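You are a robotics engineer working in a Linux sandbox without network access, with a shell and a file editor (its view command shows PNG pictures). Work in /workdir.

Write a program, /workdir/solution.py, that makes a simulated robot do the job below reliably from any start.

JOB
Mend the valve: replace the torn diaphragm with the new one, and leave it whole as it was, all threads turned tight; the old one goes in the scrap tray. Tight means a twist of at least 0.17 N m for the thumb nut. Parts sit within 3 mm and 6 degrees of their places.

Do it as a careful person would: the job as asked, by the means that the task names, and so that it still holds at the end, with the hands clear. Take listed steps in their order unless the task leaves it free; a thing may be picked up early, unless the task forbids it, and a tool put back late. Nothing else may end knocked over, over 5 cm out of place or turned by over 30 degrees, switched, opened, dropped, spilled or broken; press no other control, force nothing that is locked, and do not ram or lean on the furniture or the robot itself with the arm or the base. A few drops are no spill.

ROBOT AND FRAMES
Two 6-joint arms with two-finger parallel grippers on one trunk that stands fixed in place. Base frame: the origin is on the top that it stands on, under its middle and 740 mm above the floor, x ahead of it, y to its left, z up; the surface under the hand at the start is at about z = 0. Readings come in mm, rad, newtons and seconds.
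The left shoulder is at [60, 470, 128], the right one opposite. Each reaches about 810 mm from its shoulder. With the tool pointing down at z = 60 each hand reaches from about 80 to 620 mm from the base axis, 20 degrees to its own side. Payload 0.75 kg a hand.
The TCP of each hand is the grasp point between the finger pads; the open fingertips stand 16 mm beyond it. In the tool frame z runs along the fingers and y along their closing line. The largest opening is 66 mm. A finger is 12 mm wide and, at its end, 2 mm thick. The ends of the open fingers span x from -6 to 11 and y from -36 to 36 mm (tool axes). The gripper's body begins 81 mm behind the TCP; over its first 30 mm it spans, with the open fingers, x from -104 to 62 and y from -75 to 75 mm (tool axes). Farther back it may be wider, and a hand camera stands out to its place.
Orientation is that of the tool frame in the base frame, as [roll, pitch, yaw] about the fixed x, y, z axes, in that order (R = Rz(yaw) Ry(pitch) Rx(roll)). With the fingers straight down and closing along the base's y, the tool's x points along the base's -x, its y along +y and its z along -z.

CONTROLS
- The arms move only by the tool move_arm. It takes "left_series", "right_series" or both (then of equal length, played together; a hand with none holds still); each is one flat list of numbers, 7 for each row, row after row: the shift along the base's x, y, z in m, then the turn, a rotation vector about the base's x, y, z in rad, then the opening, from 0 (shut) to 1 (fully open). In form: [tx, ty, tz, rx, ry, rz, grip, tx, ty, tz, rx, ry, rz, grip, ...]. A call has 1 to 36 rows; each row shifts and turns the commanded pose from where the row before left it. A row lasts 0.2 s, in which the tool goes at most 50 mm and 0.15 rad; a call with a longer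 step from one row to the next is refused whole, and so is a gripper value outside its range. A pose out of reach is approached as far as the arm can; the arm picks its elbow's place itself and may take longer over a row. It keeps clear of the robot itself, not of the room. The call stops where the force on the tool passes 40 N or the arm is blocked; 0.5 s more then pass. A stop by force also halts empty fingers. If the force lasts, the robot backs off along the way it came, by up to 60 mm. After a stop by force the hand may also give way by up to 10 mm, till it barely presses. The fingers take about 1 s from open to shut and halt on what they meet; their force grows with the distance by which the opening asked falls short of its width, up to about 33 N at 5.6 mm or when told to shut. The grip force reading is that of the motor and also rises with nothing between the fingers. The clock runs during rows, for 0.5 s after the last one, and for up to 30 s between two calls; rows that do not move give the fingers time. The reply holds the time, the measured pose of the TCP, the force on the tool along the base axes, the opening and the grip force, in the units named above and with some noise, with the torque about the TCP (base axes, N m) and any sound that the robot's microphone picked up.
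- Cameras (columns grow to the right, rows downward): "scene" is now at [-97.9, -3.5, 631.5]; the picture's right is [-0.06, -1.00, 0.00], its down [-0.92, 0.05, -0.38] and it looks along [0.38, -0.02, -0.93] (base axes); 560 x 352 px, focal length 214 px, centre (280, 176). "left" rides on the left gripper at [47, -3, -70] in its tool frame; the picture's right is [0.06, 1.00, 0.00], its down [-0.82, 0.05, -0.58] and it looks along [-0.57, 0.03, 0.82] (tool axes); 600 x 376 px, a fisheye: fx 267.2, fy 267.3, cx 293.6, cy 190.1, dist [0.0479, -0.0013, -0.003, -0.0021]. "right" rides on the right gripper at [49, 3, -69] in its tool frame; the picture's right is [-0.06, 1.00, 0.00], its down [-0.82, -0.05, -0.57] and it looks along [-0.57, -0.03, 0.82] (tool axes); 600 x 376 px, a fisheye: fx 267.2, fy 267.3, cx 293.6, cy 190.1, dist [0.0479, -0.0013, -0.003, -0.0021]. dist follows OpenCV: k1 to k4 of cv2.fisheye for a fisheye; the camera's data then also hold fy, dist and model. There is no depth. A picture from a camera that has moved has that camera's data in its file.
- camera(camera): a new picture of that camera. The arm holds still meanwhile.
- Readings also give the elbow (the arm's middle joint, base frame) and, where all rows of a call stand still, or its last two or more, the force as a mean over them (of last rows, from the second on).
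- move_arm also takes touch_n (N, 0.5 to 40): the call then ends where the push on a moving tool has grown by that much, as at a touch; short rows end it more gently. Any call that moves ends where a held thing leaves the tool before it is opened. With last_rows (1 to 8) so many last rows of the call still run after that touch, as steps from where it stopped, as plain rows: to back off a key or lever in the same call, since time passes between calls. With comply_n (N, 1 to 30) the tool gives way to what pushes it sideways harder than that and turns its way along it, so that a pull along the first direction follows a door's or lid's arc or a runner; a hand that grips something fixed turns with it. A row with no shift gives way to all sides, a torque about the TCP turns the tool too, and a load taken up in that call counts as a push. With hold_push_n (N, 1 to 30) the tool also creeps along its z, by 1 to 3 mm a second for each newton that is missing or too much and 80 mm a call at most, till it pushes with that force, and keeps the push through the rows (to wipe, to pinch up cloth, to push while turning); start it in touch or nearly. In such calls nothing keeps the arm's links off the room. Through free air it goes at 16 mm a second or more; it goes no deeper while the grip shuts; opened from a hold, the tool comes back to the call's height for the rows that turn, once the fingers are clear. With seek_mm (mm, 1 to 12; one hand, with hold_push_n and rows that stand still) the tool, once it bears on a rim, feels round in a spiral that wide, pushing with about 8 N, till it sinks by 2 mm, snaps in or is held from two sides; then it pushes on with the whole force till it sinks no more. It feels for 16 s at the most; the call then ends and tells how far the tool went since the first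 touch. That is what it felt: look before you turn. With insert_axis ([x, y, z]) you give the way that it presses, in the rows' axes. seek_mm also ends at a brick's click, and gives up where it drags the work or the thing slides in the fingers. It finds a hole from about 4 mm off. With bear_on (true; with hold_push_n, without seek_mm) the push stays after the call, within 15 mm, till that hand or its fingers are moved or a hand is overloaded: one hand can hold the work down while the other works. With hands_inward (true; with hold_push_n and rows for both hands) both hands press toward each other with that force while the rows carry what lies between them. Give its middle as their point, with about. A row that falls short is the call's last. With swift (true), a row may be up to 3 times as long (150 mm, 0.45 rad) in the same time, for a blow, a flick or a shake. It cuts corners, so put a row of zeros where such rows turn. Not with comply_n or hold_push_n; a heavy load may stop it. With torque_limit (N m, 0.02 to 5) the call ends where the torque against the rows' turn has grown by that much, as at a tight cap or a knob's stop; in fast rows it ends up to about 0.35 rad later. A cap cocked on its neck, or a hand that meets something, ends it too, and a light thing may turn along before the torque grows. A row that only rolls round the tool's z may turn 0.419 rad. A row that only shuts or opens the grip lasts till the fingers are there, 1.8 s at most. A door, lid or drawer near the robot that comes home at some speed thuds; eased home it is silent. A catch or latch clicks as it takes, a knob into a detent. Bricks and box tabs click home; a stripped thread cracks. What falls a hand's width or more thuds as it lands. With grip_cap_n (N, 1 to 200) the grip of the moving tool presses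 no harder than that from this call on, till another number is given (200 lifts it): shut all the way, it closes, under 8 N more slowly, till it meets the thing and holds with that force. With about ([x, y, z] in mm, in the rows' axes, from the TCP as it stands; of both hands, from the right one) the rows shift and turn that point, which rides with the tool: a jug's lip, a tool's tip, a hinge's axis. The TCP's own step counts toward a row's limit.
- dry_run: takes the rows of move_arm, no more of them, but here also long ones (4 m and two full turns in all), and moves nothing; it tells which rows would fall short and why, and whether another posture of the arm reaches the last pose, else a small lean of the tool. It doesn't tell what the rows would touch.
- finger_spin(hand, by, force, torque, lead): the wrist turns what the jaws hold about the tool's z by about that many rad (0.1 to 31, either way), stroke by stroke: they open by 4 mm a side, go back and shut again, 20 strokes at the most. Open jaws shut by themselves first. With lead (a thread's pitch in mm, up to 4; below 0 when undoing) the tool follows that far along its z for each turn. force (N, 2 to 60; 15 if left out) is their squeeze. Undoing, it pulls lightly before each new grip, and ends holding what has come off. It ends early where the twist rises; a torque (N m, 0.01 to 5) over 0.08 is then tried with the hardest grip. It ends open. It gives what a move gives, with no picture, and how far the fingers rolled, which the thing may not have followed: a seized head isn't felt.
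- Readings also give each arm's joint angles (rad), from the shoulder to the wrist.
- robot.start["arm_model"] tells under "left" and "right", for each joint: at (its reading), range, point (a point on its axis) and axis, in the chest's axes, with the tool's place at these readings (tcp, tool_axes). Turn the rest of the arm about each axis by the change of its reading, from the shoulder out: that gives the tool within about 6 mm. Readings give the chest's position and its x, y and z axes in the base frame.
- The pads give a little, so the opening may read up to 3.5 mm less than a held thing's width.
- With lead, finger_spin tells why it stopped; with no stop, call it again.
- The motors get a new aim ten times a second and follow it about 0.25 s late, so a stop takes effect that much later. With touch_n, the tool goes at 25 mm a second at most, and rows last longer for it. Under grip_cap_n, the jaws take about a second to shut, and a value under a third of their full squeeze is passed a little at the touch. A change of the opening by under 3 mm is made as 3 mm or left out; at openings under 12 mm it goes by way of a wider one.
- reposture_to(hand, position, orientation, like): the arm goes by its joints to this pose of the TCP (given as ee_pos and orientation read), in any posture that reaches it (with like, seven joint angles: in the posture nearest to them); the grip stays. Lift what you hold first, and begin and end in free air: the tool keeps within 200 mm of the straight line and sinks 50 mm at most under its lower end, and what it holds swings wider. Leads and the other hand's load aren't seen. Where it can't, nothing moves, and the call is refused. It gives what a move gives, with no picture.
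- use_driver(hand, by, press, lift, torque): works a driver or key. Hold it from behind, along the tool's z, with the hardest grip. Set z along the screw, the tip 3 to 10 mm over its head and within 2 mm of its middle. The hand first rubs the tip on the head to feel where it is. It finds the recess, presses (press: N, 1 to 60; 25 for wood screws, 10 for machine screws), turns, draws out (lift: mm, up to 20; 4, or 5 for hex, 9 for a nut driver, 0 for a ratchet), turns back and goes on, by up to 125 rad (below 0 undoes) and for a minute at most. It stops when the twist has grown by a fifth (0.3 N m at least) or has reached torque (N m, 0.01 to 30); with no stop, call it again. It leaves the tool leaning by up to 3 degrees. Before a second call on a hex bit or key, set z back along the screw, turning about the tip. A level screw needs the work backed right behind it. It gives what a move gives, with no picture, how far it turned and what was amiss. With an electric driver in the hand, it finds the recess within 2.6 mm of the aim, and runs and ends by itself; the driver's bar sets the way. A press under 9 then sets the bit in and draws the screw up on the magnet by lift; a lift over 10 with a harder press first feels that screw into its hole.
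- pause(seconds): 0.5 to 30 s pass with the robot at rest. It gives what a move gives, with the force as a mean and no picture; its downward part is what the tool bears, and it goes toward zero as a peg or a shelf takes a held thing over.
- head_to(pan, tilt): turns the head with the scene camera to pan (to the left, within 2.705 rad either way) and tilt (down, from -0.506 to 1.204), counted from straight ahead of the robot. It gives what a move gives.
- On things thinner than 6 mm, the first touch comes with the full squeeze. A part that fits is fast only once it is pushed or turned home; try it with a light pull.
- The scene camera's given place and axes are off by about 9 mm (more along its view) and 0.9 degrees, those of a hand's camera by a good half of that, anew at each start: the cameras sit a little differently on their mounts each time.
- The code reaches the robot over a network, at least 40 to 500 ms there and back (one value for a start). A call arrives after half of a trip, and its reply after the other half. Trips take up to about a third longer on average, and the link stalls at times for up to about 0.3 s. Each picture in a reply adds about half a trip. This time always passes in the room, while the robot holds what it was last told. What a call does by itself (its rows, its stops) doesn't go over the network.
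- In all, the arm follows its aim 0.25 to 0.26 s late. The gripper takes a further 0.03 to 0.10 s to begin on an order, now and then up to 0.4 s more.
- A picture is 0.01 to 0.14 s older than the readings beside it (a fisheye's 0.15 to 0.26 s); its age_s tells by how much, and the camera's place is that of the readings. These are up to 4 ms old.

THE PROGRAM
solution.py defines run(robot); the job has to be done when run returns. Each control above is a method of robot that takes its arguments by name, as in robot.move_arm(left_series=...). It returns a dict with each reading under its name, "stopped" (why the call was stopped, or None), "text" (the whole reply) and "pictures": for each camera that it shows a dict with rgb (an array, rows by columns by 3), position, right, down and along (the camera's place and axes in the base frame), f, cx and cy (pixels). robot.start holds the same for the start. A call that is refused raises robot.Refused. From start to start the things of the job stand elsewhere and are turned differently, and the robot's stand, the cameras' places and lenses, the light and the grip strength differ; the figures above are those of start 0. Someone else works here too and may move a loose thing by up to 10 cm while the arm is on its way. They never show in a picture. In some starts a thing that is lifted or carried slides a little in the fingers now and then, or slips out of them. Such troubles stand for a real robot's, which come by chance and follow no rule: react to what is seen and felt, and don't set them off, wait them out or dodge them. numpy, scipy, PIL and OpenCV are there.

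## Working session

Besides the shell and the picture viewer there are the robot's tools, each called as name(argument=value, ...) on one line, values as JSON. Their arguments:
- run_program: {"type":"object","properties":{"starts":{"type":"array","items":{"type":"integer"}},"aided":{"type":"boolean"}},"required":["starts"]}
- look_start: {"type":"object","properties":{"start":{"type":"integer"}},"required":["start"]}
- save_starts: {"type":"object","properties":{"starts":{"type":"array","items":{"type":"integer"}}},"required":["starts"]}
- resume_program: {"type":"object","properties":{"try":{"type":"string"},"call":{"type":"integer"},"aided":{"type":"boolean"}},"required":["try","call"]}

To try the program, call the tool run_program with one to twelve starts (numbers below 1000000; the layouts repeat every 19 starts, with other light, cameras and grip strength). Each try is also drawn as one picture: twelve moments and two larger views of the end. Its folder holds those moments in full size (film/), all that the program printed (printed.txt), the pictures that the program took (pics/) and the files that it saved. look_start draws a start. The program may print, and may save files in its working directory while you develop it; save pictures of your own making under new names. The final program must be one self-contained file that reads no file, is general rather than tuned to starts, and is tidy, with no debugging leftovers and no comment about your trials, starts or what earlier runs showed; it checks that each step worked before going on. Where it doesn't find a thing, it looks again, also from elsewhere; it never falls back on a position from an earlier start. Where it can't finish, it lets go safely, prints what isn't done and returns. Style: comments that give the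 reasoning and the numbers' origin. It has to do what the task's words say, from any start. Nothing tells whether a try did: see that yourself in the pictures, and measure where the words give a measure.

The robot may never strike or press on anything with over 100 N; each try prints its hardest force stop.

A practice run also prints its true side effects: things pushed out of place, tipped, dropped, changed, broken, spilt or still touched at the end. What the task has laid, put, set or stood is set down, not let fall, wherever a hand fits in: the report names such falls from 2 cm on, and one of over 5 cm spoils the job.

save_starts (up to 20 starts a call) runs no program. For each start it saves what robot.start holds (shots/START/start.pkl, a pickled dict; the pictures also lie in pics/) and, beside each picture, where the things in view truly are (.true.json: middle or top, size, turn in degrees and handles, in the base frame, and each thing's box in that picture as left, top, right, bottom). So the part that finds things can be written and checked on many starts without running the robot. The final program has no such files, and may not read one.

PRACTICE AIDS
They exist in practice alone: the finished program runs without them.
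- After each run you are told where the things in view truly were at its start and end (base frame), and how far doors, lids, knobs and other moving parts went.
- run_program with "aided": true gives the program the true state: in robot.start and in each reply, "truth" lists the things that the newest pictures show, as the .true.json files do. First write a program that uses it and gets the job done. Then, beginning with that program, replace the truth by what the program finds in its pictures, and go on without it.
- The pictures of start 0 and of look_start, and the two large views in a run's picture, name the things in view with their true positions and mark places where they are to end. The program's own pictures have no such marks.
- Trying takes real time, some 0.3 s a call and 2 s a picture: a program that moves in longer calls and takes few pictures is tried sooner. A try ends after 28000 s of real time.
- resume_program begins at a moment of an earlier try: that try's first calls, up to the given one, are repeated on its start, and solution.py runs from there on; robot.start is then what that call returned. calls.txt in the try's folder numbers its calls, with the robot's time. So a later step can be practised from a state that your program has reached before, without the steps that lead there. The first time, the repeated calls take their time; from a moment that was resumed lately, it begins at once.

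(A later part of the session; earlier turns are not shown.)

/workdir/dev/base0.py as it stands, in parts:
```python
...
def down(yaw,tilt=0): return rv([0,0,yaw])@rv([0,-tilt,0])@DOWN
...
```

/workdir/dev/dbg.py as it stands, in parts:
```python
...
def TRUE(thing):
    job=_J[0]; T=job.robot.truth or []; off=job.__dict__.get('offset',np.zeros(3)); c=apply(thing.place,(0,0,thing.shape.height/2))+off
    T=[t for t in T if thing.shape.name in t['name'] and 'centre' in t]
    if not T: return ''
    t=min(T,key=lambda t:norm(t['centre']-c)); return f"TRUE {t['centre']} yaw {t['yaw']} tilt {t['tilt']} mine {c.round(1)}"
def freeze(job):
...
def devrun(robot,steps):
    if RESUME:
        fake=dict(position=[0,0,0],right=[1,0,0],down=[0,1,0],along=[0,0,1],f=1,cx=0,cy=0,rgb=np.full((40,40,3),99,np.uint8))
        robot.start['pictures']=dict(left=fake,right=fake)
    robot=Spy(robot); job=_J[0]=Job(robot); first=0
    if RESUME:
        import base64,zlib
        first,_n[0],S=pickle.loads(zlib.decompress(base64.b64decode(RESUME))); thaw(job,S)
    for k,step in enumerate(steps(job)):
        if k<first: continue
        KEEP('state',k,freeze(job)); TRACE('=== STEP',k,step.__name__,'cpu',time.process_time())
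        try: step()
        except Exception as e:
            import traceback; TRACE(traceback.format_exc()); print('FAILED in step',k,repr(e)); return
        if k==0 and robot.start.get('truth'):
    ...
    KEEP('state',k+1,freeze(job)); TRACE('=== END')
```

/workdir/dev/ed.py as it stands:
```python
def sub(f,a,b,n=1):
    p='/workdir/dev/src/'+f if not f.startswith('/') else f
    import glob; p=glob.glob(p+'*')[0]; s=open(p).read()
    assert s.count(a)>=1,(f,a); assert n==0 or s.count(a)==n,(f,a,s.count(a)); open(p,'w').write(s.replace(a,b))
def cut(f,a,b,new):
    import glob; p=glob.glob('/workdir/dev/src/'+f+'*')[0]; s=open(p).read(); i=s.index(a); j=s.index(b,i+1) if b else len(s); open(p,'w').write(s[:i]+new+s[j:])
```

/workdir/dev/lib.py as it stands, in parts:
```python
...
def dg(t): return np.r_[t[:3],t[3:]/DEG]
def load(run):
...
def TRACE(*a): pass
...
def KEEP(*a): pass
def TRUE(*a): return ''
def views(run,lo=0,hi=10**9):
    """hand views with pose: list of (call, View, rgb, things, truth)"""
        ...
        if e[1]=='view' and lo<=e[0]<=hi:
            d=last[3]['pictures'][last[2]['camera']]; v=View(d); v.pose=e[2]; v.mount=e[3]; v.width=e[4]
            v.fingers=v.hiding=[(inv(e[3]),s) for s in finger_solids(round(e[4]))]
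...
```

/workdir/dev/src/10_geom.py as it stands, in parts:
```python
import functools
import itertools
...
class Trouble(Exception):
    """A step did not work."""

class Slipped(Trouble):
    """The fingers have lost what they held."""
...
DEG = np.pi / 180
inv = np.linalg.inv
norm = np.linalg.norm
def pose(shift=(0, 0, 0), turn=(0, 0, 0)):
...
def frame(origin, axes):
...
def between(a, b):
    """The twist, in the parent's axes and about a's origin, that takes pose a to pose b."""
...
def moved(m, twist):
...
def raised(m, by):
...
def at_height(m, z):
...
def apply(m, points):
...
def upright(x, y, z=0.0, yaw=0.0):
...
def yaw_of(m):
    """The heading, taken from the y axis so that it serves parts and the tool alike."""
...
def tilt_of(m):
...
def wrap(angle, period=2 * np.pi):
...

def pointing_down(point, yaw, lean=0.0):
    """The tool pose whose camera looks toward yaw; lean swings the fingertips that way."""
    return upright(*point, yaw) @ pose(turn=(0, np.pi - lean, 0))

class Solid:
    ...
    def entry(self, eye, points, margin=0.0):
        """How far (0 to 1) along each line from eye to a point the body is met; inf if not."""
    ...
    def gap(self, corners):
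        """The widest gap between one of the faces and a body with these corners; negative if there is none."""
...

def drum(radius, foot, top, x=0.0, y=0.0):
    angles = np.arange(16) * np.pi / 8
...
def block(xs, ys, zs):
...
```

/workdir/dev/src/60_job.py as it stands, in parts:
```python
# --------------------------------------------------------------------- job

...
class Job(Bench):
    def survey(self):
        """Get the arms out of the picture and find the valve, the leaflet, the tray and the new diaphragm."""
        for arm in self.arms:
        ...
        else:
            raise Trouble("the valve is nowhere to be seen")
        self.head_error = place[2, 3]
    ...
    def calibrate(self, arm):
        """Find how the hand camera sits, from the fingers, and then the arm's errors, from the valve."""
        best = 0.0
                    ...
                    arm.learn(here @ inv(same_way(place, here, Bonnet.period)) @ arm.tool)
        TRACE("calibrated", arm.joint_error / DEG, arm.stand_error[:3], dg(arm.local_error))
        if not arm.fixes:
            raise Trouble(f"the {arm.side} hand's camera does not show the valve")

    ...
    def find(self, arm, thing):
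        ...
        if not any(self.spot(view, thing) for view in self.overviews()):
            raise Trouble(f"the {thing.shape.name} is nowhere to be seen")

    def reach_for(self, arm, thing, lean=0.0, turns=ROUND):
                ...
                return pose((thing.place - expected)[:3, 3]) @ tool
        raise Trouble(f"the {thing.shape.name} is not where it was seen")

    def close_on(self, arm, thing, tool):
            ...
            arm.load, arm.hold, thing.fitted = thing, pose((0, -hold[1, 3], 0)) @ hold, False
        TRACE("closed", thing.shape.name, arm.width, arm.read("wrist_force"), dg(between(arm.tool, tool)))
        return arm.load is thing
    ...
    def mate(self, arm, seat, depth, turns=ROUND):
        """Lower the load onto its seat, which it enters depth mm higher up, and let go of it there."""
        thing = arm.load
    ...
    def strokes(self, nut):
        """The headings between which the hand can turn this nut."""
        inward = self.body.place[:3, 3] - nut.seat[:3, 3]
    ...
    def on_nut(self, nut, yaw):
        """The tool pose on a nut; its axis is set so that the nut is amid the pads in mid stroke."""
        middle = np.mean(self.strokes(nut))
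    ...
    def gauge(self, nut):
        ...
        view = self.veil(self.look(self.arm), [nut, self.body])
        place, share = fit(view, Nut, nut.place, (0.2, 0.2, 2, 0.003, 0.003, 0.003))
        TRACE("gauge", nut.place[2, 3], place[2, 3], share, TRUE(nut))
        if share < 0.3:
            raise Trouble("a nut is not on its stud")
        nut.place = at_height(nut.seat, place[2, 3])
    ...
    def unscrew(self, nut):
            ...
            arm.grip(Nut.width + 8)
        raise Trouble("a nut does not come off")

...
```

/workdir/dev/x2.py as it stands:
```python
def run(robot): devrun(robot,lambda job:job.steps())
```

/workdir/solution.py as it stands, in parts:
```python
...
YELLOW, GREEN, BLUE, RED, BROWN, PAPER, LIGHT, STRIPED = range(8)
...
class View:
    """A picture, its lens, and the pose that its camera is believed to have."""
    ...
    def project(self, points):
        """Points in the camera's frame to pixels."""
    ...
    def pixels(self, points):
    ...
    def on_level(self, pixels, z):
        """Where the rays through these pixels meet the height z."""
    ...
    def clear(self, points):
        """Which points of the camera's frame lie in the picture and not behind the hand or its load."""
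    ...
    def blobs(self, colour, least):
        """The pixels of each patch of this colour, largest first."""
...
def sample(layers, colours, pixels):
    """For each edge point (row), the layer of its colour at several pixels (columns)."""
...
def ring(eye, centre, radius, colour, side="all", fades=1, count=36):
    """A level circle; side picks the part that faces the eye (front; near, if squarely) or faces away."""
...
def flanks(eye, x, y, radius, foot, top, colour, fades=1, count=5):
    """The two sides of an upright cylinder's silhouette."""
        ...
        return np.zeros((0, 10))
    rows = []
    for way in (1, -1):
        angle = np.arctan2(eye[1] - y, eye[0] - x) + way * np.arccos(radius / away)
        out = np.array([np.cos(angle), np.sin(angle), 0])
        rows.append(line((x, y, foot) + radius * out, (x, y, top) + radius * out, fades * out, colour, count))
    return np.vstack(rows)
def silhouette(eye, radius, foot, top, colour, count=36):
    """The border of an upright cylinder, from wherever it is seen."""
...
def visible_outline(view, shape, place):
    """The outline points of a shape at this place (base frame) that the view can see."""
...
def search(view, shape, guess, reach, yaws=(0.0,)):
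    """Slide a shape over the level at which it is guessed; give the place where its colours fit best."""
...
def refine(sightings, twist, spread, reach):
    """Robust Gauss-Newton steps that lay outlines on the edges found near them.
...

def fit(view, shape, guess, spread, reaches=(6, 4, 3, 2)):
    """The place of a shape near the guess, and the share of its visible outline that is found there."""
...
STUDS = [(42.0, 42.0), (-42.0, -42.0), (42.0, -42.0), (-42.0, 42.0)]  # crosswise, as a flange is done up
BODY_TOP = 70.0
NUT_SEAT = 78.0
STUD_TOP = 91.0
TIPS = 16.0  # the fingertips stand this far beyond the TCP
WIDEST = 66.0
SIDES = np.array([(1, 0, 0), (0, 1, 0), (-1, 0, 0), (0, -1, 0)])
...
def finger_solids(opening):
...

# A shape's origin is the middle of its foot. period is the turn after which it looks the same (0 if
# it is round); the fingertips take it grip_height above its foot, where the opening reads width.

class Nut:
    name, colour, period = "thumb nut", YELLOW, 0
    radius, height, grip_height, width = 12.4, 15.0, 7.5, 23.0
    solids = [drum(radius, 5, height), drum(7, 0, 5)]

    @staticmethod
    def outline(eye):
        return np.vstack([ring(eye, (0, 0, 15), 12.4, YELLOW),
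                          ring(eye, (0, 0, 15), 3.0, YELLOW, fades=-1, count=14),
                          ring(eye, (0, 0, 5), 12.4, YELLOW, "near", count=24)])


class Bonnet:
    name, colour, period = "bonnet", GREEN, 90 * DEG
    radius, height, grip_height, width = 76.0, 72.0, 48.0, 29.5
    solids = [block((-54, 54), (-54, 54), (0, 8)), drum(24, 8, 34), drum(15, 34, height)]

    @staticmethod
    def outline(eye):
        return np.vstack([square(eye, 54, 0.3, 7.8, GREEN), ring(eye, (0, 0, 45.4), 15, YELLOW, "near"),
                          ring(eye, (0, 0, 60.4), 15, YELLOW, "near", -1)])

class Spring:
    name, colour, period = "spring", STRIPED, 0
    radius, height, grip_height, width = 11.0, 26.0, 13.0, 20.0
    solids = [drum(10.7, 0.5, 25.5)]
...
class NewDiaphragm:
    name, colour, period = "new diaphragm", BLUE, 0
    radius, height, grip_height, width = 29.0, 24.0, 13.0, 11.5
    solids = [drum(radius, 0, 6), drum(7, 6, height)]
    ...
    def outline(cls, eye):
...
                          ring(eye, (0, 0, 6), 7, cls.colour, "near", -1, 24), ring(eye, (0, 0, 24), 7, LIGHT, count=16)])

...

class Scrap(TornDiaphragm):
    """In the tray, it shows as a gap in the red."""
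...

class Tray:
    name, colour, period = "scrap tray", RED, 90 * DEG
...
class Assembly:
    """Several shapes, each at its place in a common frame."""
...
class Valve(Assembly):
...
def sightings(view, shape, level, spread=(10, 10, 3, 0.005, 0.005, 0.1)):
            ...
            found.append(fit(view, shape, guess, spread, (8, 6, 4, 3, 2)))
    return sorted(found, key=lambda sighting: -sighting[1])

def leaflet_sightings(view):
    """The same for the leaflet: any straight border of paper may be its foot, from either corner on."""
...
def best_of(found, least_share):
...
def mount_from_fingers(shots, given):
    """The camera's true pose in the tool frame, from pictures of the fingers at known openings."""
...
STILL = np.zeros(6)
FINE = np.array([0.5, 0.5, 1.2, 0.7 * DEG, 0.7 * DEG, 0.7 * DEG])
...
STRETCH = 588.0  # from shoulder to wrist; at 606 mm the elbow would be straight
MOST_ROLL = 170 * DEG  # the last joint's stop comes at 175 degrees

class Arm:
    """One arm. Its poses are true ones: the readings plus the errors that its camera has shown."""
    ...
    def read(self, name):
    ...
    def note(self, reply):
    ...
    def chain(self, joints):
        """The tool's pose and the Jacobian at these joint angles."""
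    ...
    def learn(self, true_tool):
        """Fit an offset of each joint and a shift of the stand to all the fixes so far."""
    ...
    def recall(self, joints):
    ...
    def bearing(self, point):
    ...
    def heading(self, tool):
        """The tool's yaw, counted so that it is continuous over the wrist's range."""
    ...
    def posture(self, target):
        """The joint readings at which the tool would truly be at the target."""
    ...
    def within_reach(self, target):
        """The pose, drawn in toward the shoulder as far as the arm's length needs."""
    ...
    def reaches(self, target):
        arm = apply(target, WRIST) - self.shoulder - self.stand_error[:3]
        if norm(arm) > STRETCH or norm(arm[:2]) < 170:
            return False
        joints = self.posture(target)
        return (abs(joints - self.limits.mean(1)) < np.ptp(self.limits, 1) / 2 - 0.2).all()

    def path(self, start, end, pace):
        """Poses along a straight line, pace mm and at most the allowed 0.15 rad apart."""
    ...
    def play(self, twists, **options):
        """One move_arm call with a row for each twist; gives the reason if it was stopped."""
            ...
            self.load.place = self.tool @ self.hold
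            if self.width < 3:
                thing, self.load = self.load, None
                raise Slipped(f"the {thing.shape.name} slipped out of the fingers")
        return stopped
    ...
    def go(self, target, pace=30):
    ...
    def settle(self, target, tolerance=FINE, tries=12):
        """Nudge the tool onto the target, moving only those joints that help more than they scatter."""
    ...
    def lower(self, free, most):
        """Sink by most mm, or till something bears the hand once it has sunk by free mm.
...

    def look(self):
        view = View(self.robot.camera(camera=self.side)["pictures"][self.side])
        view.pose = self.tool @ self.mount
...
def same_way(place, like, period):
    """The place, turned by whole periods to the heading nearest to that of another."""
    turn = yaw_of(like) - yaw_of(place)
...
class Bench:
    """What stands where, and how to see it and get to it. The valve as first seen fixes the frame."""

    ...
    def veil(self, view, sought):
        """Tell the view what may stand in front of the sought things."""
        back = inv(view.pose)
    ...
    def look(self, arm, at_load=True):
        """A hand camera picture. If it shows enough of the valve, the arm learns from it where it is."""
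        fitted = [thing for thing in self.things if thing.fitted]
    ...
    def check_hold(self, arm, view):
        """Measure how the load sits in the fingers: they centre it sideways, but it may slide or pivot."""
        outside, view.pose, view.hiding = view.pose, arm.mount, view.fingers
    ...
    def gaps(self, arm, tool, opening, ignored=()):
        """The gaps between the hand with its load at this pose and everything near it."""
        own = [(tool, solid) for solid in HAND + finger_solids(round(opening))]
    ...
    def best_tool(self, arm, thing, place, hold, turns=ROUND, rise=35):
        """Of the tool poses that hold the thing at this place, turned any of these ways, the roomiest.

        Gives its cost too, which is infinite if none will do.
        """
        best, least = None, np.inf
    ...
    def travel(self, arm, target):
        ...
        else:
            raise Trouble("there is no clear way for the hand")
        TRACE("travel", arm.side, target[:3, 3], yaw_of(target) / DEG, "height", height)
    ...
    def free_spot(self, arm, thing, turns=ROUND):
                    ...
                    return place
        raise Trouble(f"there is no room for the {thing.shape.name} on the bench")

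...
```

```bash
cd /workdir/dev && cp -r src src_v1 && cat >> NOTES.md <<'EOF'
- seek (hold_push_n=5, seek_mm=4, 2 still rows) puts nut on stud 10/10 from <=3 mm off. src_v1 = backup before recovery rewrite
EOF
python3 - <<'EOF'
from ed import *
# ---- geometry
cut('10','class Slipped','# -------','')
sub('10','''def pointing_down(''','''def tipped(yaw, tilt):
    return upright(0, 0, 0, yaw) @ pose(turn=(0, tilt, 0))


def pointing_down(''')
sub('10','return upright(*point, yaw) @ pose(turn=(0, np.pi - lean, 0))','return pose(point) @ tipped(yaw, np.pi - lean)')
sub('10','''def drum(''','''def corners_of(shape, place):
    return apply(place, np.vstack([solid.corners for solid in shape.solids]))


def drum(''')
# ---- vision
cut('20','def fit(',None,'''def fit(views, shape, guess, spread, reaches=(6, 4, 3, 2)):
    """The place of a shape near the guess, and the share of its visible outline that is found there."""
    spread = np.array(spread, float)
    twist, share = np.zeros(6), 0.0
    for reach in reaches:
        sightings = [(view, visible_outline(view, shape, moved(guess, twist)),
                      lambda t, back=inv(view.pose): back @ moved(guess, t)) for view in views]
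        sightings = [sighting for sighting in sightings if len(sighting[1]) >= 12]
        if not sightings:
            return guess, 0.0
        twist, share = refine(sightings, twist, spread, reach)
    return moved(guess, twist), share


def best_first(fits):
    return sorted(fits, key=lambda place_and_share: -place_and_share[1])


''')
sub('30','fit(view, ','fit([view], ',0)
sub('30','return sorted(found, key=lambda sighting: -sighting[1])','return best_first(found)',0)
sub('30','''    rows = []
    for out in SIDES:
        middle = half''','''    rows = []
    if eye[2] < foot:
        foot, top = top, foot
    for out in SIDES:
        middle = half''')
cut('30',"# A shape's origin",'class Bonnet','''# A shape's origin is the middle of its foot. period is the turn after which it looks the same (0 if
# it is round), and middle the height about which its colour lies. The pads take it grip_height above
# its foot, where the opening reads width.

class Nut:
    name, colour, period, middle = "thumb nut", YELLOW, 0, 10.0
    radius, height, grip_height, width = 12.4, 15.0, 10.0, 23.0
    solids = [drum(radius, 5, height), drum(7, 0, 5)]

    @staticmethod
    def outline(eye):
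        face, back, hole = (15, 5, 15) if eye[2] > 10 else (5, 15, 0)
        rows = [ring(eye, (0, 0, face), 12.4, YELLOW), ring(eye, (0, 0, back), 12.4, YELLOW, "near", count=24)]
        steepness = abs(eye[2] - 10) / norm(eye[:2])
        if steepness > 0.4:
            rows.append(ring(eye, (0, 0, hole), 3.0, YELLOW, fades=-1, count=14))
        if steepness < 1:  # the collar shows, but only where the head is not behind it
            collar = silhouette(eye, 7, 0, 5, YELLOW, 24)
            rows += [flanks(eye, 0, 0, 12.4, 5, 15, YELLOW, count=4),
                     collar[np.isinf(Nut.solids[0].entry(eye, 2 * collar[:, :3] - eye, 0.5))]]
        return np.vstack(rows)


''')
sub('30','''name, colour, period = "bonnet", GREEN, 90 * DEG
    radius, height, grip_height, width = 76.0, 72.0, 48.0''','''name, colour, period, middle = "bonnet", GREEN, 90 * DEG, 8.0
    radius, height, grip_height, width = 76.0, 72.0, 50.0''')
sub('30','''name, colour, period = "spring", STRIPED, 0
    radius, height, grip_height, width = 11.0, 26.0, 13.0''','''name, colour, period, middle = "spring", STRIPED, 0, 13.0
    radius, height, grip_height, width = 11.0, 26.0, 14.0''')
sub('30','''name, colour, period = "new diaphragm", BLUE, 0
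    radius, height, grip_height, width = 29.0, 24.0, 13.0''','''name, colour, period, middle = "new diaphragm", BLUE, 0, 3.0
    radius, height, grip_height, width = 29.0, 24.0, 15.5''')
sub('30','''        return np.vstack([ring(eye, (0, 0, 6), 28.65, cls.colour, "far", count=60),
                          ring(eye, (0, 0, 2), 28.65, cls.colour, "front", count=60),
                          ring(eye, (0, 0, 6), 7, cls.colour, "near", -1, 24), ring(eye, (0, 0, 24), 7, LIGHT, count=16)])''',
'''        face, back = (6, 2) if eye[2] > 3 else (0, 4)
        return np.vstack([ring(eye, (0, 0, face), 28.65, cls.colour, "far", count=60),
                          ring(eye, (0, 0, back), 28.65, cls.colour, "front", count=60),
                          ring(eye, (0, 0, 6), 7, cls.colour, "front", -1, 24),
                          ring(eye, (0, 0, 24), 7, LIGHT, "far", count=24)])''')
cut('30','class Scrap','class Tray','')
# ---- arm
sub('40','''MOST_ROLL =''','''MOST_LEAN = 42 * DEG  # at 50 degrees the hand's housing would be down at the fingertips' level
MOST_ROLL =''')
sub('40','''        if norm(arm) > STRETCH or norm(arm[:2]) < 170:
            return False
        joints = self.posture(target)
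        return (abs(''','''        if norm(arm) > STRETCH or norm(arm[:2]) < 170 or np.pi - tilt_of(target) > MOST_LEAN + 2 * DEG:
            return False
        joints = self.posture(target)  # a straight wrist would make the forearm whirl round
        return joints[4] > 0.35 and (abs(''')
sub('40','''            if self.width < 3:
                thing, self.load = self.load, None
                raise Slipped(''','''            if self.width < 3 or "left the tool" in (stopped or ""):
                thing, self.load = self.load, None
                thing.lose()
                raise Trouble(''')
sub('40','''    def look(self):
        view =''','''    def twist_felt(self, readings):
        """The torque against a clockwise turn; a single reading is good to 0.02 N m."""
        torques = [self.read("wrist_torque")[2]]
        for _ in range(readings - 1):
            self.note(self.robot.pause(seconds=0.5))
            torques.append(self.read("wrist_torque")[2])
        TRACE("   felt", np.array(torques))
        return np.mean(torques)

    def look(self):
        view =''')
EOF
cat > src/50_bench.py <<'EOF'
# ------------------------------------------------------------------- bench

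# The hand behind the fingers, in the tool frame: rail, housing, camera and wrist.
HAND = [block((-30, 30), (-75, 75), (-111, -81)), block((-104, 62), (-40, 40), (-150, -90)),
        block((25, 76), (-25, 25), (-120, -55)), block((-35, 35), (-35, 35), (-235, -111))]
TOP = block((-1000, 1000), (-1000, 1000), (-100, 0))
PINCH = np.array([3.3, 0, 13.5])  # the pads meet at their ends; this is the middle of that patch in the tool frame
STANDING = (6, 6, 2, 0.02, 0.02, 0.1)  # how far a thing may be from where it is expected
ROUND = np.arange(0, 360, 15) * DEG


class Thing:
    def __init__(self, shape, place, landmark=False):
        self.shape, self.place, self.seat = shape, place, place
        self.landmark = landmark  # it is part of the valve now, and so helps to tell where the valve is
        self.lost = False

    @property
    def seated(self):
        return not self.lost and norm((self.place - self.seat)[:3, 3]) < 9

    @property
    def grip(self):
        """The height and width at which it is taken: an upturned diaphragm offers only its rim."""
        if issubclass(self.shape, NewDiaphragm) and tilt_of(self.place) > 100 * DEG:
            return self.shape.middle, 55.0
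        return self.shape.grip_height, self.shape.width

    def lose(self):
        self.place, self.lost, self.landmark = upright(*self.place[:2, 3], 0, yaw_of(self.place)), True, False

    def found_at(self, place):
        """Note its place, with no tilt if it about stands, and if it is round, with its y axis level."""
        if self.shape is Spring and tilt_of(place) > 100 * DEG:  # its ends are alike
            place = place @ pose((0, 0, Spring.height), (0, np.pi, 0))
        if tilt_of(place) < 4 * DEG:
            place = same_way(upright(*place[:3, 3], yaw_of(place)), self.place, self.shape.period)
        elif not self.shape.period:
            place = pose(place[:3, 3]) @ tipped(np.arctan2(place[1, 2], place[0, 2]), tilt_of(place))
        self.place, self.lost = place, False


def in_fingers(grip_height, lean=0.0):
    """Where a part is in the tool frame when it is gripped with the fingers at this angle to its axis."""
    return inv(pointing_down((0, 0, grip_height), 0, lean) @ pose(-PINCH))


def same_way(place, like, period):
    """The place, turned by whole periods to the heading nearest to that of another."""
    turn = yaw_of(inv(place) @ like)
    return place @ upright(0, 0, 0, turn - wrap(turn, period) if period else turn)


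class Bench:
    """What stands where, and how to see it and get to it. The valve as first seen fixes the frame."""

    def __init__(self, robot):
        self.robot = robot
        self.arms = [Arm(robot, "left"), Arm(robot, "right")]
        self.things = [Thing(Stand, np.eye(4))]
        self.body = None
        self.head_error = 0.0  # by how much the scene camera's given place is too high
        self.working = None  # the arm that is away from its rest

    def add(self, shape, place, landmark=False):
        self.things.append(Thing(shape, place, landmark))
        return self.things[-1]

    def nearest_arm(self, point):
        return min(self.arms, key=lambda arm: norm(arm.shoulder - point))

    # Getting about

    def gaps(self, arm, tool, opening, ignored=()):
        """The gaps between the hand with its load at this pose and everything near it."""
        own = [(tool, solid) for solid in HAND + finger_solids(round(opening))]
        if arm.load:
            own += [(tool @ arm.hold, solid) for solid in arm.load.shape.solids if arm.load not in ignored]
        others = [(np.eye(4), TOP)] + [(thing.place, solid) for thing in self.things for solid in thing.shape.solids
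                                       if thing is not arm.load and thing not in ignored]
        corners = np.vstack([apply(place, solid.corners) for place, solid in own])
        gaps = [100.0]
        for there, other in others:
            back = inv(there)
            if other.gap(apply(back, corners)) < 25:
                gaps += [max(other.gap(apply(back @ place, solid.corners)),
                             solid.gap(apply(inv(place) @ there, other.corners))) for place, solid in own]
        return np.array(gaps)

    def best_tool(self, arm, thing, place, hold, turns=ROUND, rise=55):
        """Of the tool poses that hold the thing at this place, turned any of these ways, the roomiest.

        Gives its cost too, which is infinite if none will do.
        """
        best, least = None, np.inf
        for turn in turns:
            tool = place @ upright(0, 0, 0, turn) @ inv(hold)
            cost = 20 * abs(arm.heading(tool) - arm.bearing(tool[:3, 3])) + 3000 * abs(tool[2, 1])  # level jaws
            if cost < least and arm.reaches(raised(tool, rise)):
                gaps = self.gaps(arm, tool, min(thing.grip[1] + 14, WIDEST), [thing])
                cost += (np.maximum(25 - gaps, 0) ** 2).sum() + 20 * (np.maximum(6 - gaps, 0) ** 2).sum()
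                if gaps.min() > 1 and cost < least:
                    best, least = tool, cost
        return best, least

    def crossing(self, arm, start, end):
        """The two poses at the lowest height at which the hand and its load get from one to the other."""
        lowest = max(start[2, 3], end[2, 3])
        if norm((end - start)[:2, 3]) > 30:  # over anything low that may have been moved into the way
            lowest = max(lowest, 35 + (arm.hold[2, 3] if arm.load else TIPS))
        for height in np.arange(lowest, 450, 10):
            ends = [arm.within_reach(at_height(tool, height)) for tool in (start, end)]
            if all(self.gaps(arm, tool, max(arm.opening, arm.width)).min() > 12 for tool in arm.path(*ends, 25)):
                return ends
        raise Trouble("there is no clear way for the hand")

    def route(self, arm, target):
        """Up, across and down. A load rises or sinks beside the higher end, so that it has little to fall."""
        here = arm.tool
        routes = [[here, *self.crossing(arm, here, target), target]]
        if arm.load and abs((target - here)[2, 3]) > 40:
            low, high = sorted((here, target), key=lambda tool: tool[2, 3])
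            for angle in ROUND[::3]:
                aside = (60 + arm.load.shape.radius) * np.array([np.cos(angle), np.sin(angle), 0])
                via = pose(aside) @ at_height(high, low[2, 3])
                if arm.reaches(via):
                    with contextlib.suppress(Trouble):
                        routes.append([here, *self.crossing(arm, here, via), *self.crossing(arm, via, target), target])
        return min(routes, key=lambda poses: sum(norm(between(a, b) * (1, 1, 1, 150, 150, 150)) * (a + b)[2, 3] ** 2
                                                 for a, b in zip(poses, poses[1:])))

    def travel(self, arm, target):
        if self.working not in (None, arm):
            self.rest(self.working)
        self.working = arm
        arm.recall(arm.posture(target))
        stops = self.route(arm, target)[1:]
        TRACE("travel", arm.side, target[:3, 3], yaw_of(target) / DEG, "heights", [round(s[2, 3]) for s in stops])
        if stops[-2][2, 3] > target[2, 3] + 30:  # where the reach has drawn the hand in, the end is still upright
            stops.insert(-1, arm.within_reach(raised(target, 20)))
        for stop in stops:
            way = between(arm.tool, stop)
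            if (abs(way) > 6 * FINE).any():
                arm.go(stop, 30 if norm(way[:2]) > abs(way[2]) else 15)

    def rest(self, arm):
        self.travel(arm, pointing_down((arm.shoulder[0] + 220, arm.shoulder[1], 330), 0))
        self.working = None

    def free_spots(self, thing, near):
        """Points on the bare bench where a thing could wait: first those with room all round, near ones first."""
        view, step = self.overview(), 5
        grid = np.stack(np.meshgrid(np.arange(-100, 560, step), np.arange(-500, 500, step), 0), -1)[:, :, 0]
        bare = cv2.remap(view.bare.astype(np.uint8), view.pixels(grid).astype(np.float32), None, cv2.INTER_NEAREST)
        for other in self.things:
            for solid in other.shape.solids if other is not thing else ():
                cells = (apply(other.place, solid.corners) - grid[0, 0])[:, :2] / step
                cv2.fillConvexPoly(bare, cv2.convexHull(cells.round().astype(np.int32)), 0)
        room = (cv2.distanceTransform(bare, cv2.DIST_L2, 5) * step - thing.shape.radius)[::4, ::4]
        for least, most in ((38, np.inf), (22, 38), (10, 22)):
            yield from sorted(grid[::4, ::4][(least < room) & (room <= most)], key=lambda p: norm(p - near))[:80]

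    # Looking

    def overview(self):
        view = View(self.robot.camera(camera="scene")["pictures"]["scene"])
        view.pose = raised(view.pose, -self.head_error)
        return view

    def overviews(self):
        """Pictures from the head, with the arms out of the way: straight ahead first, then from elsewhere."""
        if self.working:
            self.rest(self.working)
        for pan, tilt in ((0, 1.1), (0.6, 1.0), (-0.6, 1.0), (0, 0.8), (0, 1.2)):
            self.robot.head_to(pan=pan, tilt=tilt)
            yield self.overview()

    def views_over(self, arm, point, distance=200):
        """Hand camera pictures of a point from three sides."""
        for yaw in arm.bearing(point) + np.array([-55, 0, 55]) * DEG:
            # The fingers leave free what lies within 35 degrees of straight under the camera.
            back = 0.38 * distance - 20
            tool = pointing_down(point + (-back * np.cos(yaw), -back * np.sin(yaw), distance), yaw)
            try:
                tool = self.crossing(arm, tool, tool)[0]
            except Trouble:
                continue
            if norm((tool[:3, 3] - arm.shoulder)[:2]) > 150:
                self.travel(arm, tool)
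                yield self.look(arm)

    def veil(self, view, sought):
        """Tell the view what may stand in front of the sought things."""
        back = inv(view.pose)
        view.hiding = view.fingers + [(back @ thing.place, solid) for thing in self.things
                                      if thing not in sought and not thing.lost for solid in thing.shape.solids]
        return view

    def look(self, arm, at_load=True):
        """A hand camera picture. If it shows enough of the valve, the arm learns from it where it is."""
        landmarks = [thing for thing in self.things if thing.landmark]
        view, here = self.veil(arm.look(), landmarks), self.body.place
        valve = Assembly([(thing.shape, inv(here) @ thing.place) for thing in landmarks])
        count = len(visible_outline(view, valve, here))
        if count > 85 and norm(view.pose[:3, 3] - here[:3, 3]) < 380:
            spread = np.array([2, 2, 2, 0.01, 0.01, 0.01]) * (1 if len(arm.fixes) > 2 else 3)
            place, share = best_first(fit([view], valve, guess, spread)
                                      for guess in (here, search(view, valve, here, 12)))[0]
            TRACE("aim", arm.side, dg(between(arm.tool, here @ inv(place) @ arm.tool)), share, count)
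            if share > 0.55:
                arm.learn(here @ inv(place) @ arm.tool)
                view.pose = arm.tool @ arm.mount
        if arm.load and at_load:
            self.check_hold(arm, view)
        KEEP("view", view.pose, arm.mount, arm.width, [(t.shape.__name__, t.place) for t in self.things])
        return view

    def check_hold(self, arm, view):
        """Measure how the load sits in the fingers: they centre it sideways, but it may slide or pivot."""
        outside, view.pose, view.hiding = view.pose, arm.mount, view.fingers
        shape = arm.load.shape
        # Rubber looks up to a fifth narrower while it is squeezed.
        squashes = np.arange(0.8, 1.01, 0.025) if issubclass(shape, NewDiaphragm) else (1,)
        hold, share = best_first(fit([view], Assembly([(shape, np.diag([1, squash, 1, 1]))]), arm.hold,
                                     (2, 1, 2, 0.02, 0.03, 0.02)) for squash in squashes)[0]
        TRACE("hold", shape.name, dg(between(arm.hold, hold)), share, hold[:3, 3], TRUE(arm.load))
        if share > 0.4:
            arm.hold = hold
        view.pose, arm.load.place = outside, arm.tool @ arm.hold

    def measure(self, view, thing):
        """Renew a thing's place from a picture, if it still lies about where and how it did."""
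        shape = thing.shape
        self.veil(view, [thing])
        yaws = np.arange(-12, 13, 4) * DEG if shape.period else (0.0,)
        place, share = best_first(fit([view], shape, guess, STANDING)
                                  for guess in (thing.place, search(view, shape, thing.place, 20, yaws)))[0]
        TRACE("measure", shape.name, dg(between(thing.place, place)), share, place[:3, 3], TRUE(thing))
        found = share > 0.5 and abs((place - thing.place)[2, 3]) < 3.5  # an upturned nut's head is 5 mm lower
        if found:
            thing.found_at(place)
        return found

    def spot(self, view, thing):
        """Look anywhere in a picture for a thing that stands on the bench and has no like."""
        place = best_of(sightings(self.veil(view, [thing]), thing.shape, 8), 0.7)
        if place is not None:
            thing.found_at(at_height(place, 0))
            TRACE("spot", thing.shape.name, place[:3, 3])
        return place is not None

    def patches(self, view, thing):
        """Where patches of a thing's colour and size show on the bench or the valve, near ones first."""
        shape, eye, points = thing.shape, view.pose[:3, 3], []
        view.hiding = view.fingers
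        for blob in view.blobs(shape.colour, 8)[:40]:
            point = view.on_level(blob.mean(0), 0)
            hits = [(solid.entry(apply(back, eye), apply(back, [point]), 8 * (other.shape is shape))[0], other.shape)
                    for other in self.things if not other.lost
                    for back in [inv(other.place)] for solid in other.shape.solids]
            way, under = min(hits + [(1, None)], key=lambda hit: hit[0])
            point = eye + way * (point - eye)
            size = len(blob) * (norm(point - eye) / view.focal[0] / shape.radius) ** 2 / np.pi
            # The leaflet's drawings, the other nuts and the solenoid's band have the parts' colours too.
            if (under not in (Leaflet, Stand, shape) and point[2] < 105 and 0.2 < size < 3.5
                    and view.clear(apply(inv(view.pose), [point]))[0] and norm(point - thing.place[:3, 3]) < 500):
                points.append(point)
        return sorted(points, key=lambda point: norm(point - thing.place[:3, 3]))

    def examine(self, thing, point):
        """Look closely at a point; if the thing is there, work out how it lies."""
        shape, arm = thing.shape, self.nearest_arm(point)
        arm.opening = WIDEST
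        views = list(self.views_over(arm, point, 60 + 1.2 * shape.radius))
        loose, fits = (8, 8, 8, 0.3, 0.3, 0.3), []
        for view in views:
            seen = [other for other in self.patches(view, thing) if norm((other - point)[:2]) < 25 + shape.radius]
            self.veil(view, [thing])
            for ground, tilt, yaw in itertools.product(seen[:2], ROUND[:13:3], ROUND[::2]):
                guess = tipped(yaw, tilt) @ pose((0, 0, -shape.middle))
                ray = view.pose[:3, 3] - ground
                guess = pose(ground - ray / ray[2] * corners_of(shape, guess)[:, 2].min()) @ guess
                fits.append(fit([view], shape, guess, loose, (12, 8, 5, 3)))
        fits = best_first(fit(views, shape, guess, loose) for guess, _ in best_first(fits)[:40])
        TRACE("examine", shape.name, point, [(p[:3, 3], round(tilt_of(p) / DEG), round(s, 2)) for p, s in fits[:1]])
        place = best_of(fits, 0.5)
        if place is not None:
            thing.found_at(place)
            TRACE("   is", thing.place[:3, 2], TRUE(thing))
        return place is not None

    def find(self, thing):
        """Look for a lost part: with a hand from over where it was last, then from the head."""
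        last, examined = thing.place[:3, 3], []
        arm = self.nearest_arm(last)
        arm.opening = WIDEST
        for view in itertools.chain(self.views_over(arm, last), self.overviews()):
            new = [point for point in self.patches(view, thing) if all(norm(point - old) > 30 for old in examined)]
            for point in new[:2]:
                examined.append(point)
                if self.examine(thing, point):
                    return
        raise Trouble(f"the {thing.shape.name} is nowhere to be seen")


EOF
sed -i 's/^import functools/import contextlib\nimport functools/' src/10_geom.py
cat > src/60_handling.py <<'EOF'
# ---------------------------------------------------------------- handling

class Handler(Bench):
    """Taking parts, putting them by, and putting them into their seats."""

    @property
    def arm(self):
        """The arm that works on the valve."""
        return self.nearest_arm(self.body.place[:3, 3])

    def carrier(self, thing, places, arms, leans):
        """The arm and the hold, with the least of these leans, that suit a thing at all these places."""
        for lean in leans:
            holds = [in_fingers(thing.grip[0], angle) for angle in {lean, -lean}]
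            plans = [(sum(self.best_tool(arm, thing, place, hold)[1] for place in places) + 300 * (arm is not self.arm),
                      arm, hold) for arm in arms for hold in holds]
            cost, arm, hold = min(plans, key=lambda plan: plan[0])
            if cost < np.inf:
                TRACE("carrier", arm.side, lean / DEG, cost)
                return arm, hold
        return None

    def reach_for(self, arm, thing, hold):
        """Bring the open fingers over a thing and look again; give the pose that grips it."""
        arm.opening = min(thing.grip[1] + 14, WIDEST)
        for _ in range(3):
            expected = thing.place
            tool, _ = self.best_tool(arm, thing, expected, hold)
            if tool is None:
                break
            above = corners_of(thing.shape, expected)[:, 2].max() + 18 - apply(tool, PINCH)[2]
            self.travel(arm, raised(tool, above))
            view = self.look(arm)
            if not (thing.seated or self.measure(view, thing)):
                break
            off = apply(thing.place - expected, (0, 0, thing.grip[0]))
            if norm(off) < 8:
                return pose(off) @ tool
        thing.lose()
        raise Trouble(f"the {thing.shape.name} is not where it was")

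    def close_on(self, arm, thing, tool):
        """Go down around a thing and shut the fingers on it."""
        arm.settle(at_height(tool, arm.tool[2, 3]), 3 * FINE)
        arm.go(raised(tool, 1), 8)
        arm.settle(tool, 1.5 * FINE)
        hold = inv(arm.tool) @ (thing.place if thing.shape.period else same_way(thing.place, arm.tool, 0))
        width = arm.grip(0)
        TRACE("closed", thing.shape.name, arm.width, arm.read("wrist_force"), dg(between(arm.tool, tool)))
        if abs(width - thing.grip[1]) > max(3.5, 0.2 * thing.grip[1]):
            raise Trouble(f"the fingers did not get hold of the {thing.shape.name}")
        arm.load, arm.hold, thing.landmark = thing, pose((0, -apply(hold, (0, 0, thing.grip[0]))[1], 0)) @ hold, False

    def let_go(self, arm):
        """Open the fingers and rise clear of what they held."""
        top = corners_of(arm.load.shape, arm.load.place)[:, 2].max() if arm.load else arm.tool[2, 3]
        arm.load = None
        arm.grip(min(arm.width + 12, WIDEST))
        arm.go(arm.within_reach(raised(arm.tool, top + 25 - apply(arm.tool, PINCH)[2])), 10)

    def take(self, thing, arm, hold):
        self.close_on(arm, thing, self.reach_for(arm, thing, hold))
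        arm.go(raised(arm.tool, 35), 5)
        self.look(arm)

    def park(self, arm):
        """Set the load down on the bench, as nearly upright as the hand's lean allows."""
        thing = arm.load
        lean = np.arctan2(-arm.hold[0, 2], -arm.hold[2, 2])
        near = 0.5 * thing.place[:3, 3] + 0.35 * self.body.place[:3, 3] + 0.15 * self.arm.shoulder
        for spot in self.free_spots(thing, near):
            spot = upright(*spot, yaw_of(thing.place))
            # The bonnet keeps its heading, so that the wrist can bring it back the same way round.
            turns = (0.0,) if thing.shape.period and abs(lean) < 10 * DEG else ROUND
            tool, cost = self.best_tool(arm, thing, spot, self.footing(arm), turns, 80)
            if cost < 3000 and self.arm.reaches(pointing_down(spot[:3, 3] + (0, 0, 100), self.arm.bearing(spot[:3, 3]))):
                break
        else:
            raise Trouble(f"there is no room for the {thing.shape.name} on the bench")
        spot = tool @ self.footing(arm)
        self.travel(arm, raised(tool, 20))
        self.look(arm)
        self.set_down(arm, spot)
        thing.found_at(upright(*thing.place[:2, 3], 0, yaw_of(thing.place)))
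        if abs(lean) > MOST_LEAN + 20 * DEG or not self.measure(self.look(arm), thing):
            thing.lose()

    @staticmethod
    def footing(arm):
        """The level frame under the load's lowest point as it will be set down, in the tool frame."""
        lean = np.arctan2(-arm.hold[0, 2], -arm.hold[2, 2])
        tool = pointing_down((0, 0, 0), 0, np.clip(lean, -MOST_LEAN, MOST_LEAN))
        place = tool @ arm.hold
        return inv(tool) @ upright(*place[:2, 3], corners_of(arm.load.shape, place)[:, 2].min(), yaw_of(place))

    def set_down(self, arm, spot):
        arm.settle(raised(spot, 8) @ inv(self.footing(arm)), 3 * FINE)
        height = (arm.tool @ self.footing(arm) - spot)[2, 3]
        arm.lower(height - 4, height + 7)
        self.let_go(arm)

    def rearrange(self, thing):
        """Move a part that lies badly, with whichever hand can. Each time rights it by twice the hand's lean."""
        least = max(tilt_of(thing.place) - MOST_LEAN, 0)
        plan = self.carrier(thing, [thing.place], self.arms, least + np.arange(0, 85, 7) * DEG)
        if not plan:
            raise Trouble(f"neither hand can get at the {thing.shape.name}")
        self.take(thing, *plan)
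        self.park(plan[0])

    def fetch(self, thing, destination=None):
        """Get a part into a hand, wherever and however it lies; give that arm.

        Given a destination, either arm may do, leaning as far as it must to reach both ends.
        """
        for _ in range(6):
            for arm in self.arms:
                if arm.load is thing:
                    return arm
            if thing.lost:
                self.find(thing)
            if destination is None:
                plan = self.carrier(thing, [thing.place], [self.arm], [0.0])
            else:
                plan = self.carrier(thing, [thing.place, destination], self.arms, np.arange(0, 41, 8) * DEG)
            if plan:
                self.take(thing, *plan)
            else:
                self.rearrange(thing)
        raise Trouble(f"the {thing.shape.name} does not come to stand upright")

    def carrying(self, arm, place, turns=ROUND):
        """The tool pose that has the load at a place."""
        tool, _ = self.best_tool(arm, arm.load, place, arm.hold, turns, 35)
        if tool is None:
            name = arm.load.shape.name
            self.park(arm)
            raise Trouble(f"the hand could not bring the {name} to its place as it held it")
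        return tool

    def mate(self, arm, seat, depth, turns=ROUND):
        """Lower the load onto its seat, which it enters depth mm higher up, and let go of it there."""
        thing = arm.load
        tool = self.carrying(arm, seat, turns)
        seat = tool @ arm.hold

        def height():
            return thing.place[2, 3] - seat[2, 3]

        # From a little farther on, the camera sees the load and its seat apart.
        self.travel(arm, arm.within_reach(raised(tool @ pose((-15, 0, 0)), depth + 20)))
        self.look(arm)
        arm.go(raised(seat, depth + 8) @ inv(arm.hold), 10)
        arm.settle(raised(seat, depth + 3) @ inv(arm.hold), tries=6)
        arm.lower(height() - depth - 2, height() - depth + 4)
        TRACE("MOUTH", thing.shape.name, dg(between(seat, thing.place)), TRUE(thing))
        if height() > depth - 3:  # the fits have only about 1 mm of play, so it may bear on the rim
            arm.play([STILL] * 2, hold_push_n=5, seek_mm=4, insert_axis=[0, 0, -1])
        elif depth > 10:
            arm.go(raised(seat, 5) @ inv(arm.hold), 3)
        arm.lower(height() - 2, height() + 2)
        TRACE("SEAT", dg(between(seat, thing.place)), arm.read("wrist_force"), TRUE(thing))
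        if height() > 2.5:
            self.look(arm)  # it may have slid up between the fingers instead
        if height() > 2.5:
            raise Trouble(f"the {thing.shape.name} did not go into its place")
        self.let_go(arm)
        thing.place = seat
        if not self.measure(self.look(arm), thing) or norm((thing.place - seat)[:3, 3]) > 4:
            thing.lose()
            raise Trouble(f"the {thing.shape.name} did not stay in its place")


EOF
git rm 2>/dev/null; rm src/60_job.py
cat > src/70_job.py <<'EOF'
# --------------------------------------------------------------------- job

RECESS = 6.0  # its depth, which is the diaphragm's thickness
THREAD = 6.0  # a nut rises by this much, 1 mm a turn, and then rests loose on the stud's plain end
STROKE = 44 * DEG  # to either side; farther round, a finger would meet the solenoid
# A nut that meets the bonnet takes 0.1 N m at once and 0.004 N m more for each degree.
SNUG, TIGHT = 0.07, 0.17
TWIST_MARGIN = 0.05  # three times the error of the measured twist; near 0.3 N m the pads roll off


class Job(Handler):
    def survey(self):
        """Get the arms out of the picture and find the valve, the leaflet, the tray and the new diaphragm."""
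        for arm in self.arms:
            arm.go(arm.within_reach(at_height(arm.tool, 340)))  # well over the leaflet, which is 265 mm high
            self.rest(arm)
        for view in self.overviews():
            place = best_of(sightings(view, Valve(), NUT_SEAT, (20, 20, 15, 0.01, 0.01, 0.1)), 0.55)
            if place is not None:
                break
        else:
            raise Trouble("the valve is nowhere to be seen")
        self.head_error = place[2, 3]
        place = upright(*place[:2, 3], 0, yaw_of(place))
        TRACE("valve", place[:3, 3], yaw_of(place) / DEG, self.head_error)
        self.body = self.add(Body, place, True)
        self.bonnet = self.add(Bonnet, raised(place, BODY_TOP), True)
        self.nuts = [self.add(Nut, place @ upright(x, y, NUT_SEAT), True) for x, y in STUDS]
        self.spring = self.add(Spring, raised(place, BODY_TOP))
        self.torn = self.add(TornDiaphragm, raised(place, BODY_TOP - RECESS))
        self.new, self.tray = self.add(NewDiaphragm, self.torn.seat), self.add(Tray, place)
        leaflet = None
        for thing in (self.new, self.tray):
            thing.lose()
        for view in self.overviews():
            unseen = [thing for thing in (self.new, self.tray) if thing.lost and not self.spot(view, thing)]
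            if leaflet is None:
                leaflet = best_of(leaflet_sightings(view), 0.6)
            if leaflet is not None and not unseen:
                break
        if leaflet is not None:
            self.add(Leaflet, upright(*leaflet[:2, 3], 0, yaw_of(leaflet)))
            TRACE("leaflet", (leaflet @ pose((96.5, 0, 0)))[:3, 3])
        for arm in sorted(self.arms, key=lambda arm: arm is self.arm):
            self.calibrate(arm)

    def calibrate(self, arm):
        """Find how the hand camera sits, from the fingers, and then the arm's errors, from the valve."""
        best = 0.0
        for yaw in np.array([-70, 70, 0]) * DEG * np.sign(arm.shoulder[1]):
            self.travel(arm, pointing_down((arm.shoulder[0] + 220, arm.shoulder[1], 200), yaw, -0.3))
            shots = [(width, arm.look()) for width in map(arm.grip, (20, 50))]
            mount, share = mount_from_fingers(shots, arm.given_mount)
            TRACE("mount", arm.side, dg(between(arm.given_mount, mount)), share)
            if share > best:
                arm.mount, best = mount, share
            if best > 0.9:
                break
        here = self.body.place
        arm.opening = WIDEST
        for view in self.views_over(arm, here[:3, 3]):
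            if not arm.fixes:
                view.hiding = view.fingers
                place = best_of(sightings(view, Valve(), NUT_SEAT, (10, 10, 10, 0.06, 0.06, 0.06)), 0.55)
                if place is not None:
                    arm.learn(here @ inv(same_way(place, here, Bonnet.period)) @ arm.tool)
        TRACE("calibrated", arm.joint_error / DEG, arm.stand_error[:3], dg(arm.local_error))
        if not arm.fixes:
            raise Trouble(f"the {arm.side} hand's camera does not show the valve")

    # Turning the nuts

    def headings(self, nut):
        """The headings between which the hand can turn this nut."""
        inward = self.body.place[:3, 3] - nut.seat[:3, 3]
        middle = np.arctan2(inward[1], inward[0])
        roll = wrap(middle - self.arm.bearing(nut.seat[:3, 3] - self.arm.stand_error[:3])) + self.arm.joint_error[5]
        return middle + max(-STROKE, -MOST_ROLL - roll), middle + min(STROKE, MOST_ROLL - roll)

    def on_nut(self, nut, yaw):
        """The tool pose on a nut; its axis is set so that the nut is amid the pads in mid stroke."""
        middle = np.mean(self.headings(nut))
        hold = in_fingers(Nut.grip_height)
        return upright(*nut.place[:3, 3], middle) @ inv(hold) @ pose(turn=(0, 0, middle - yaw))

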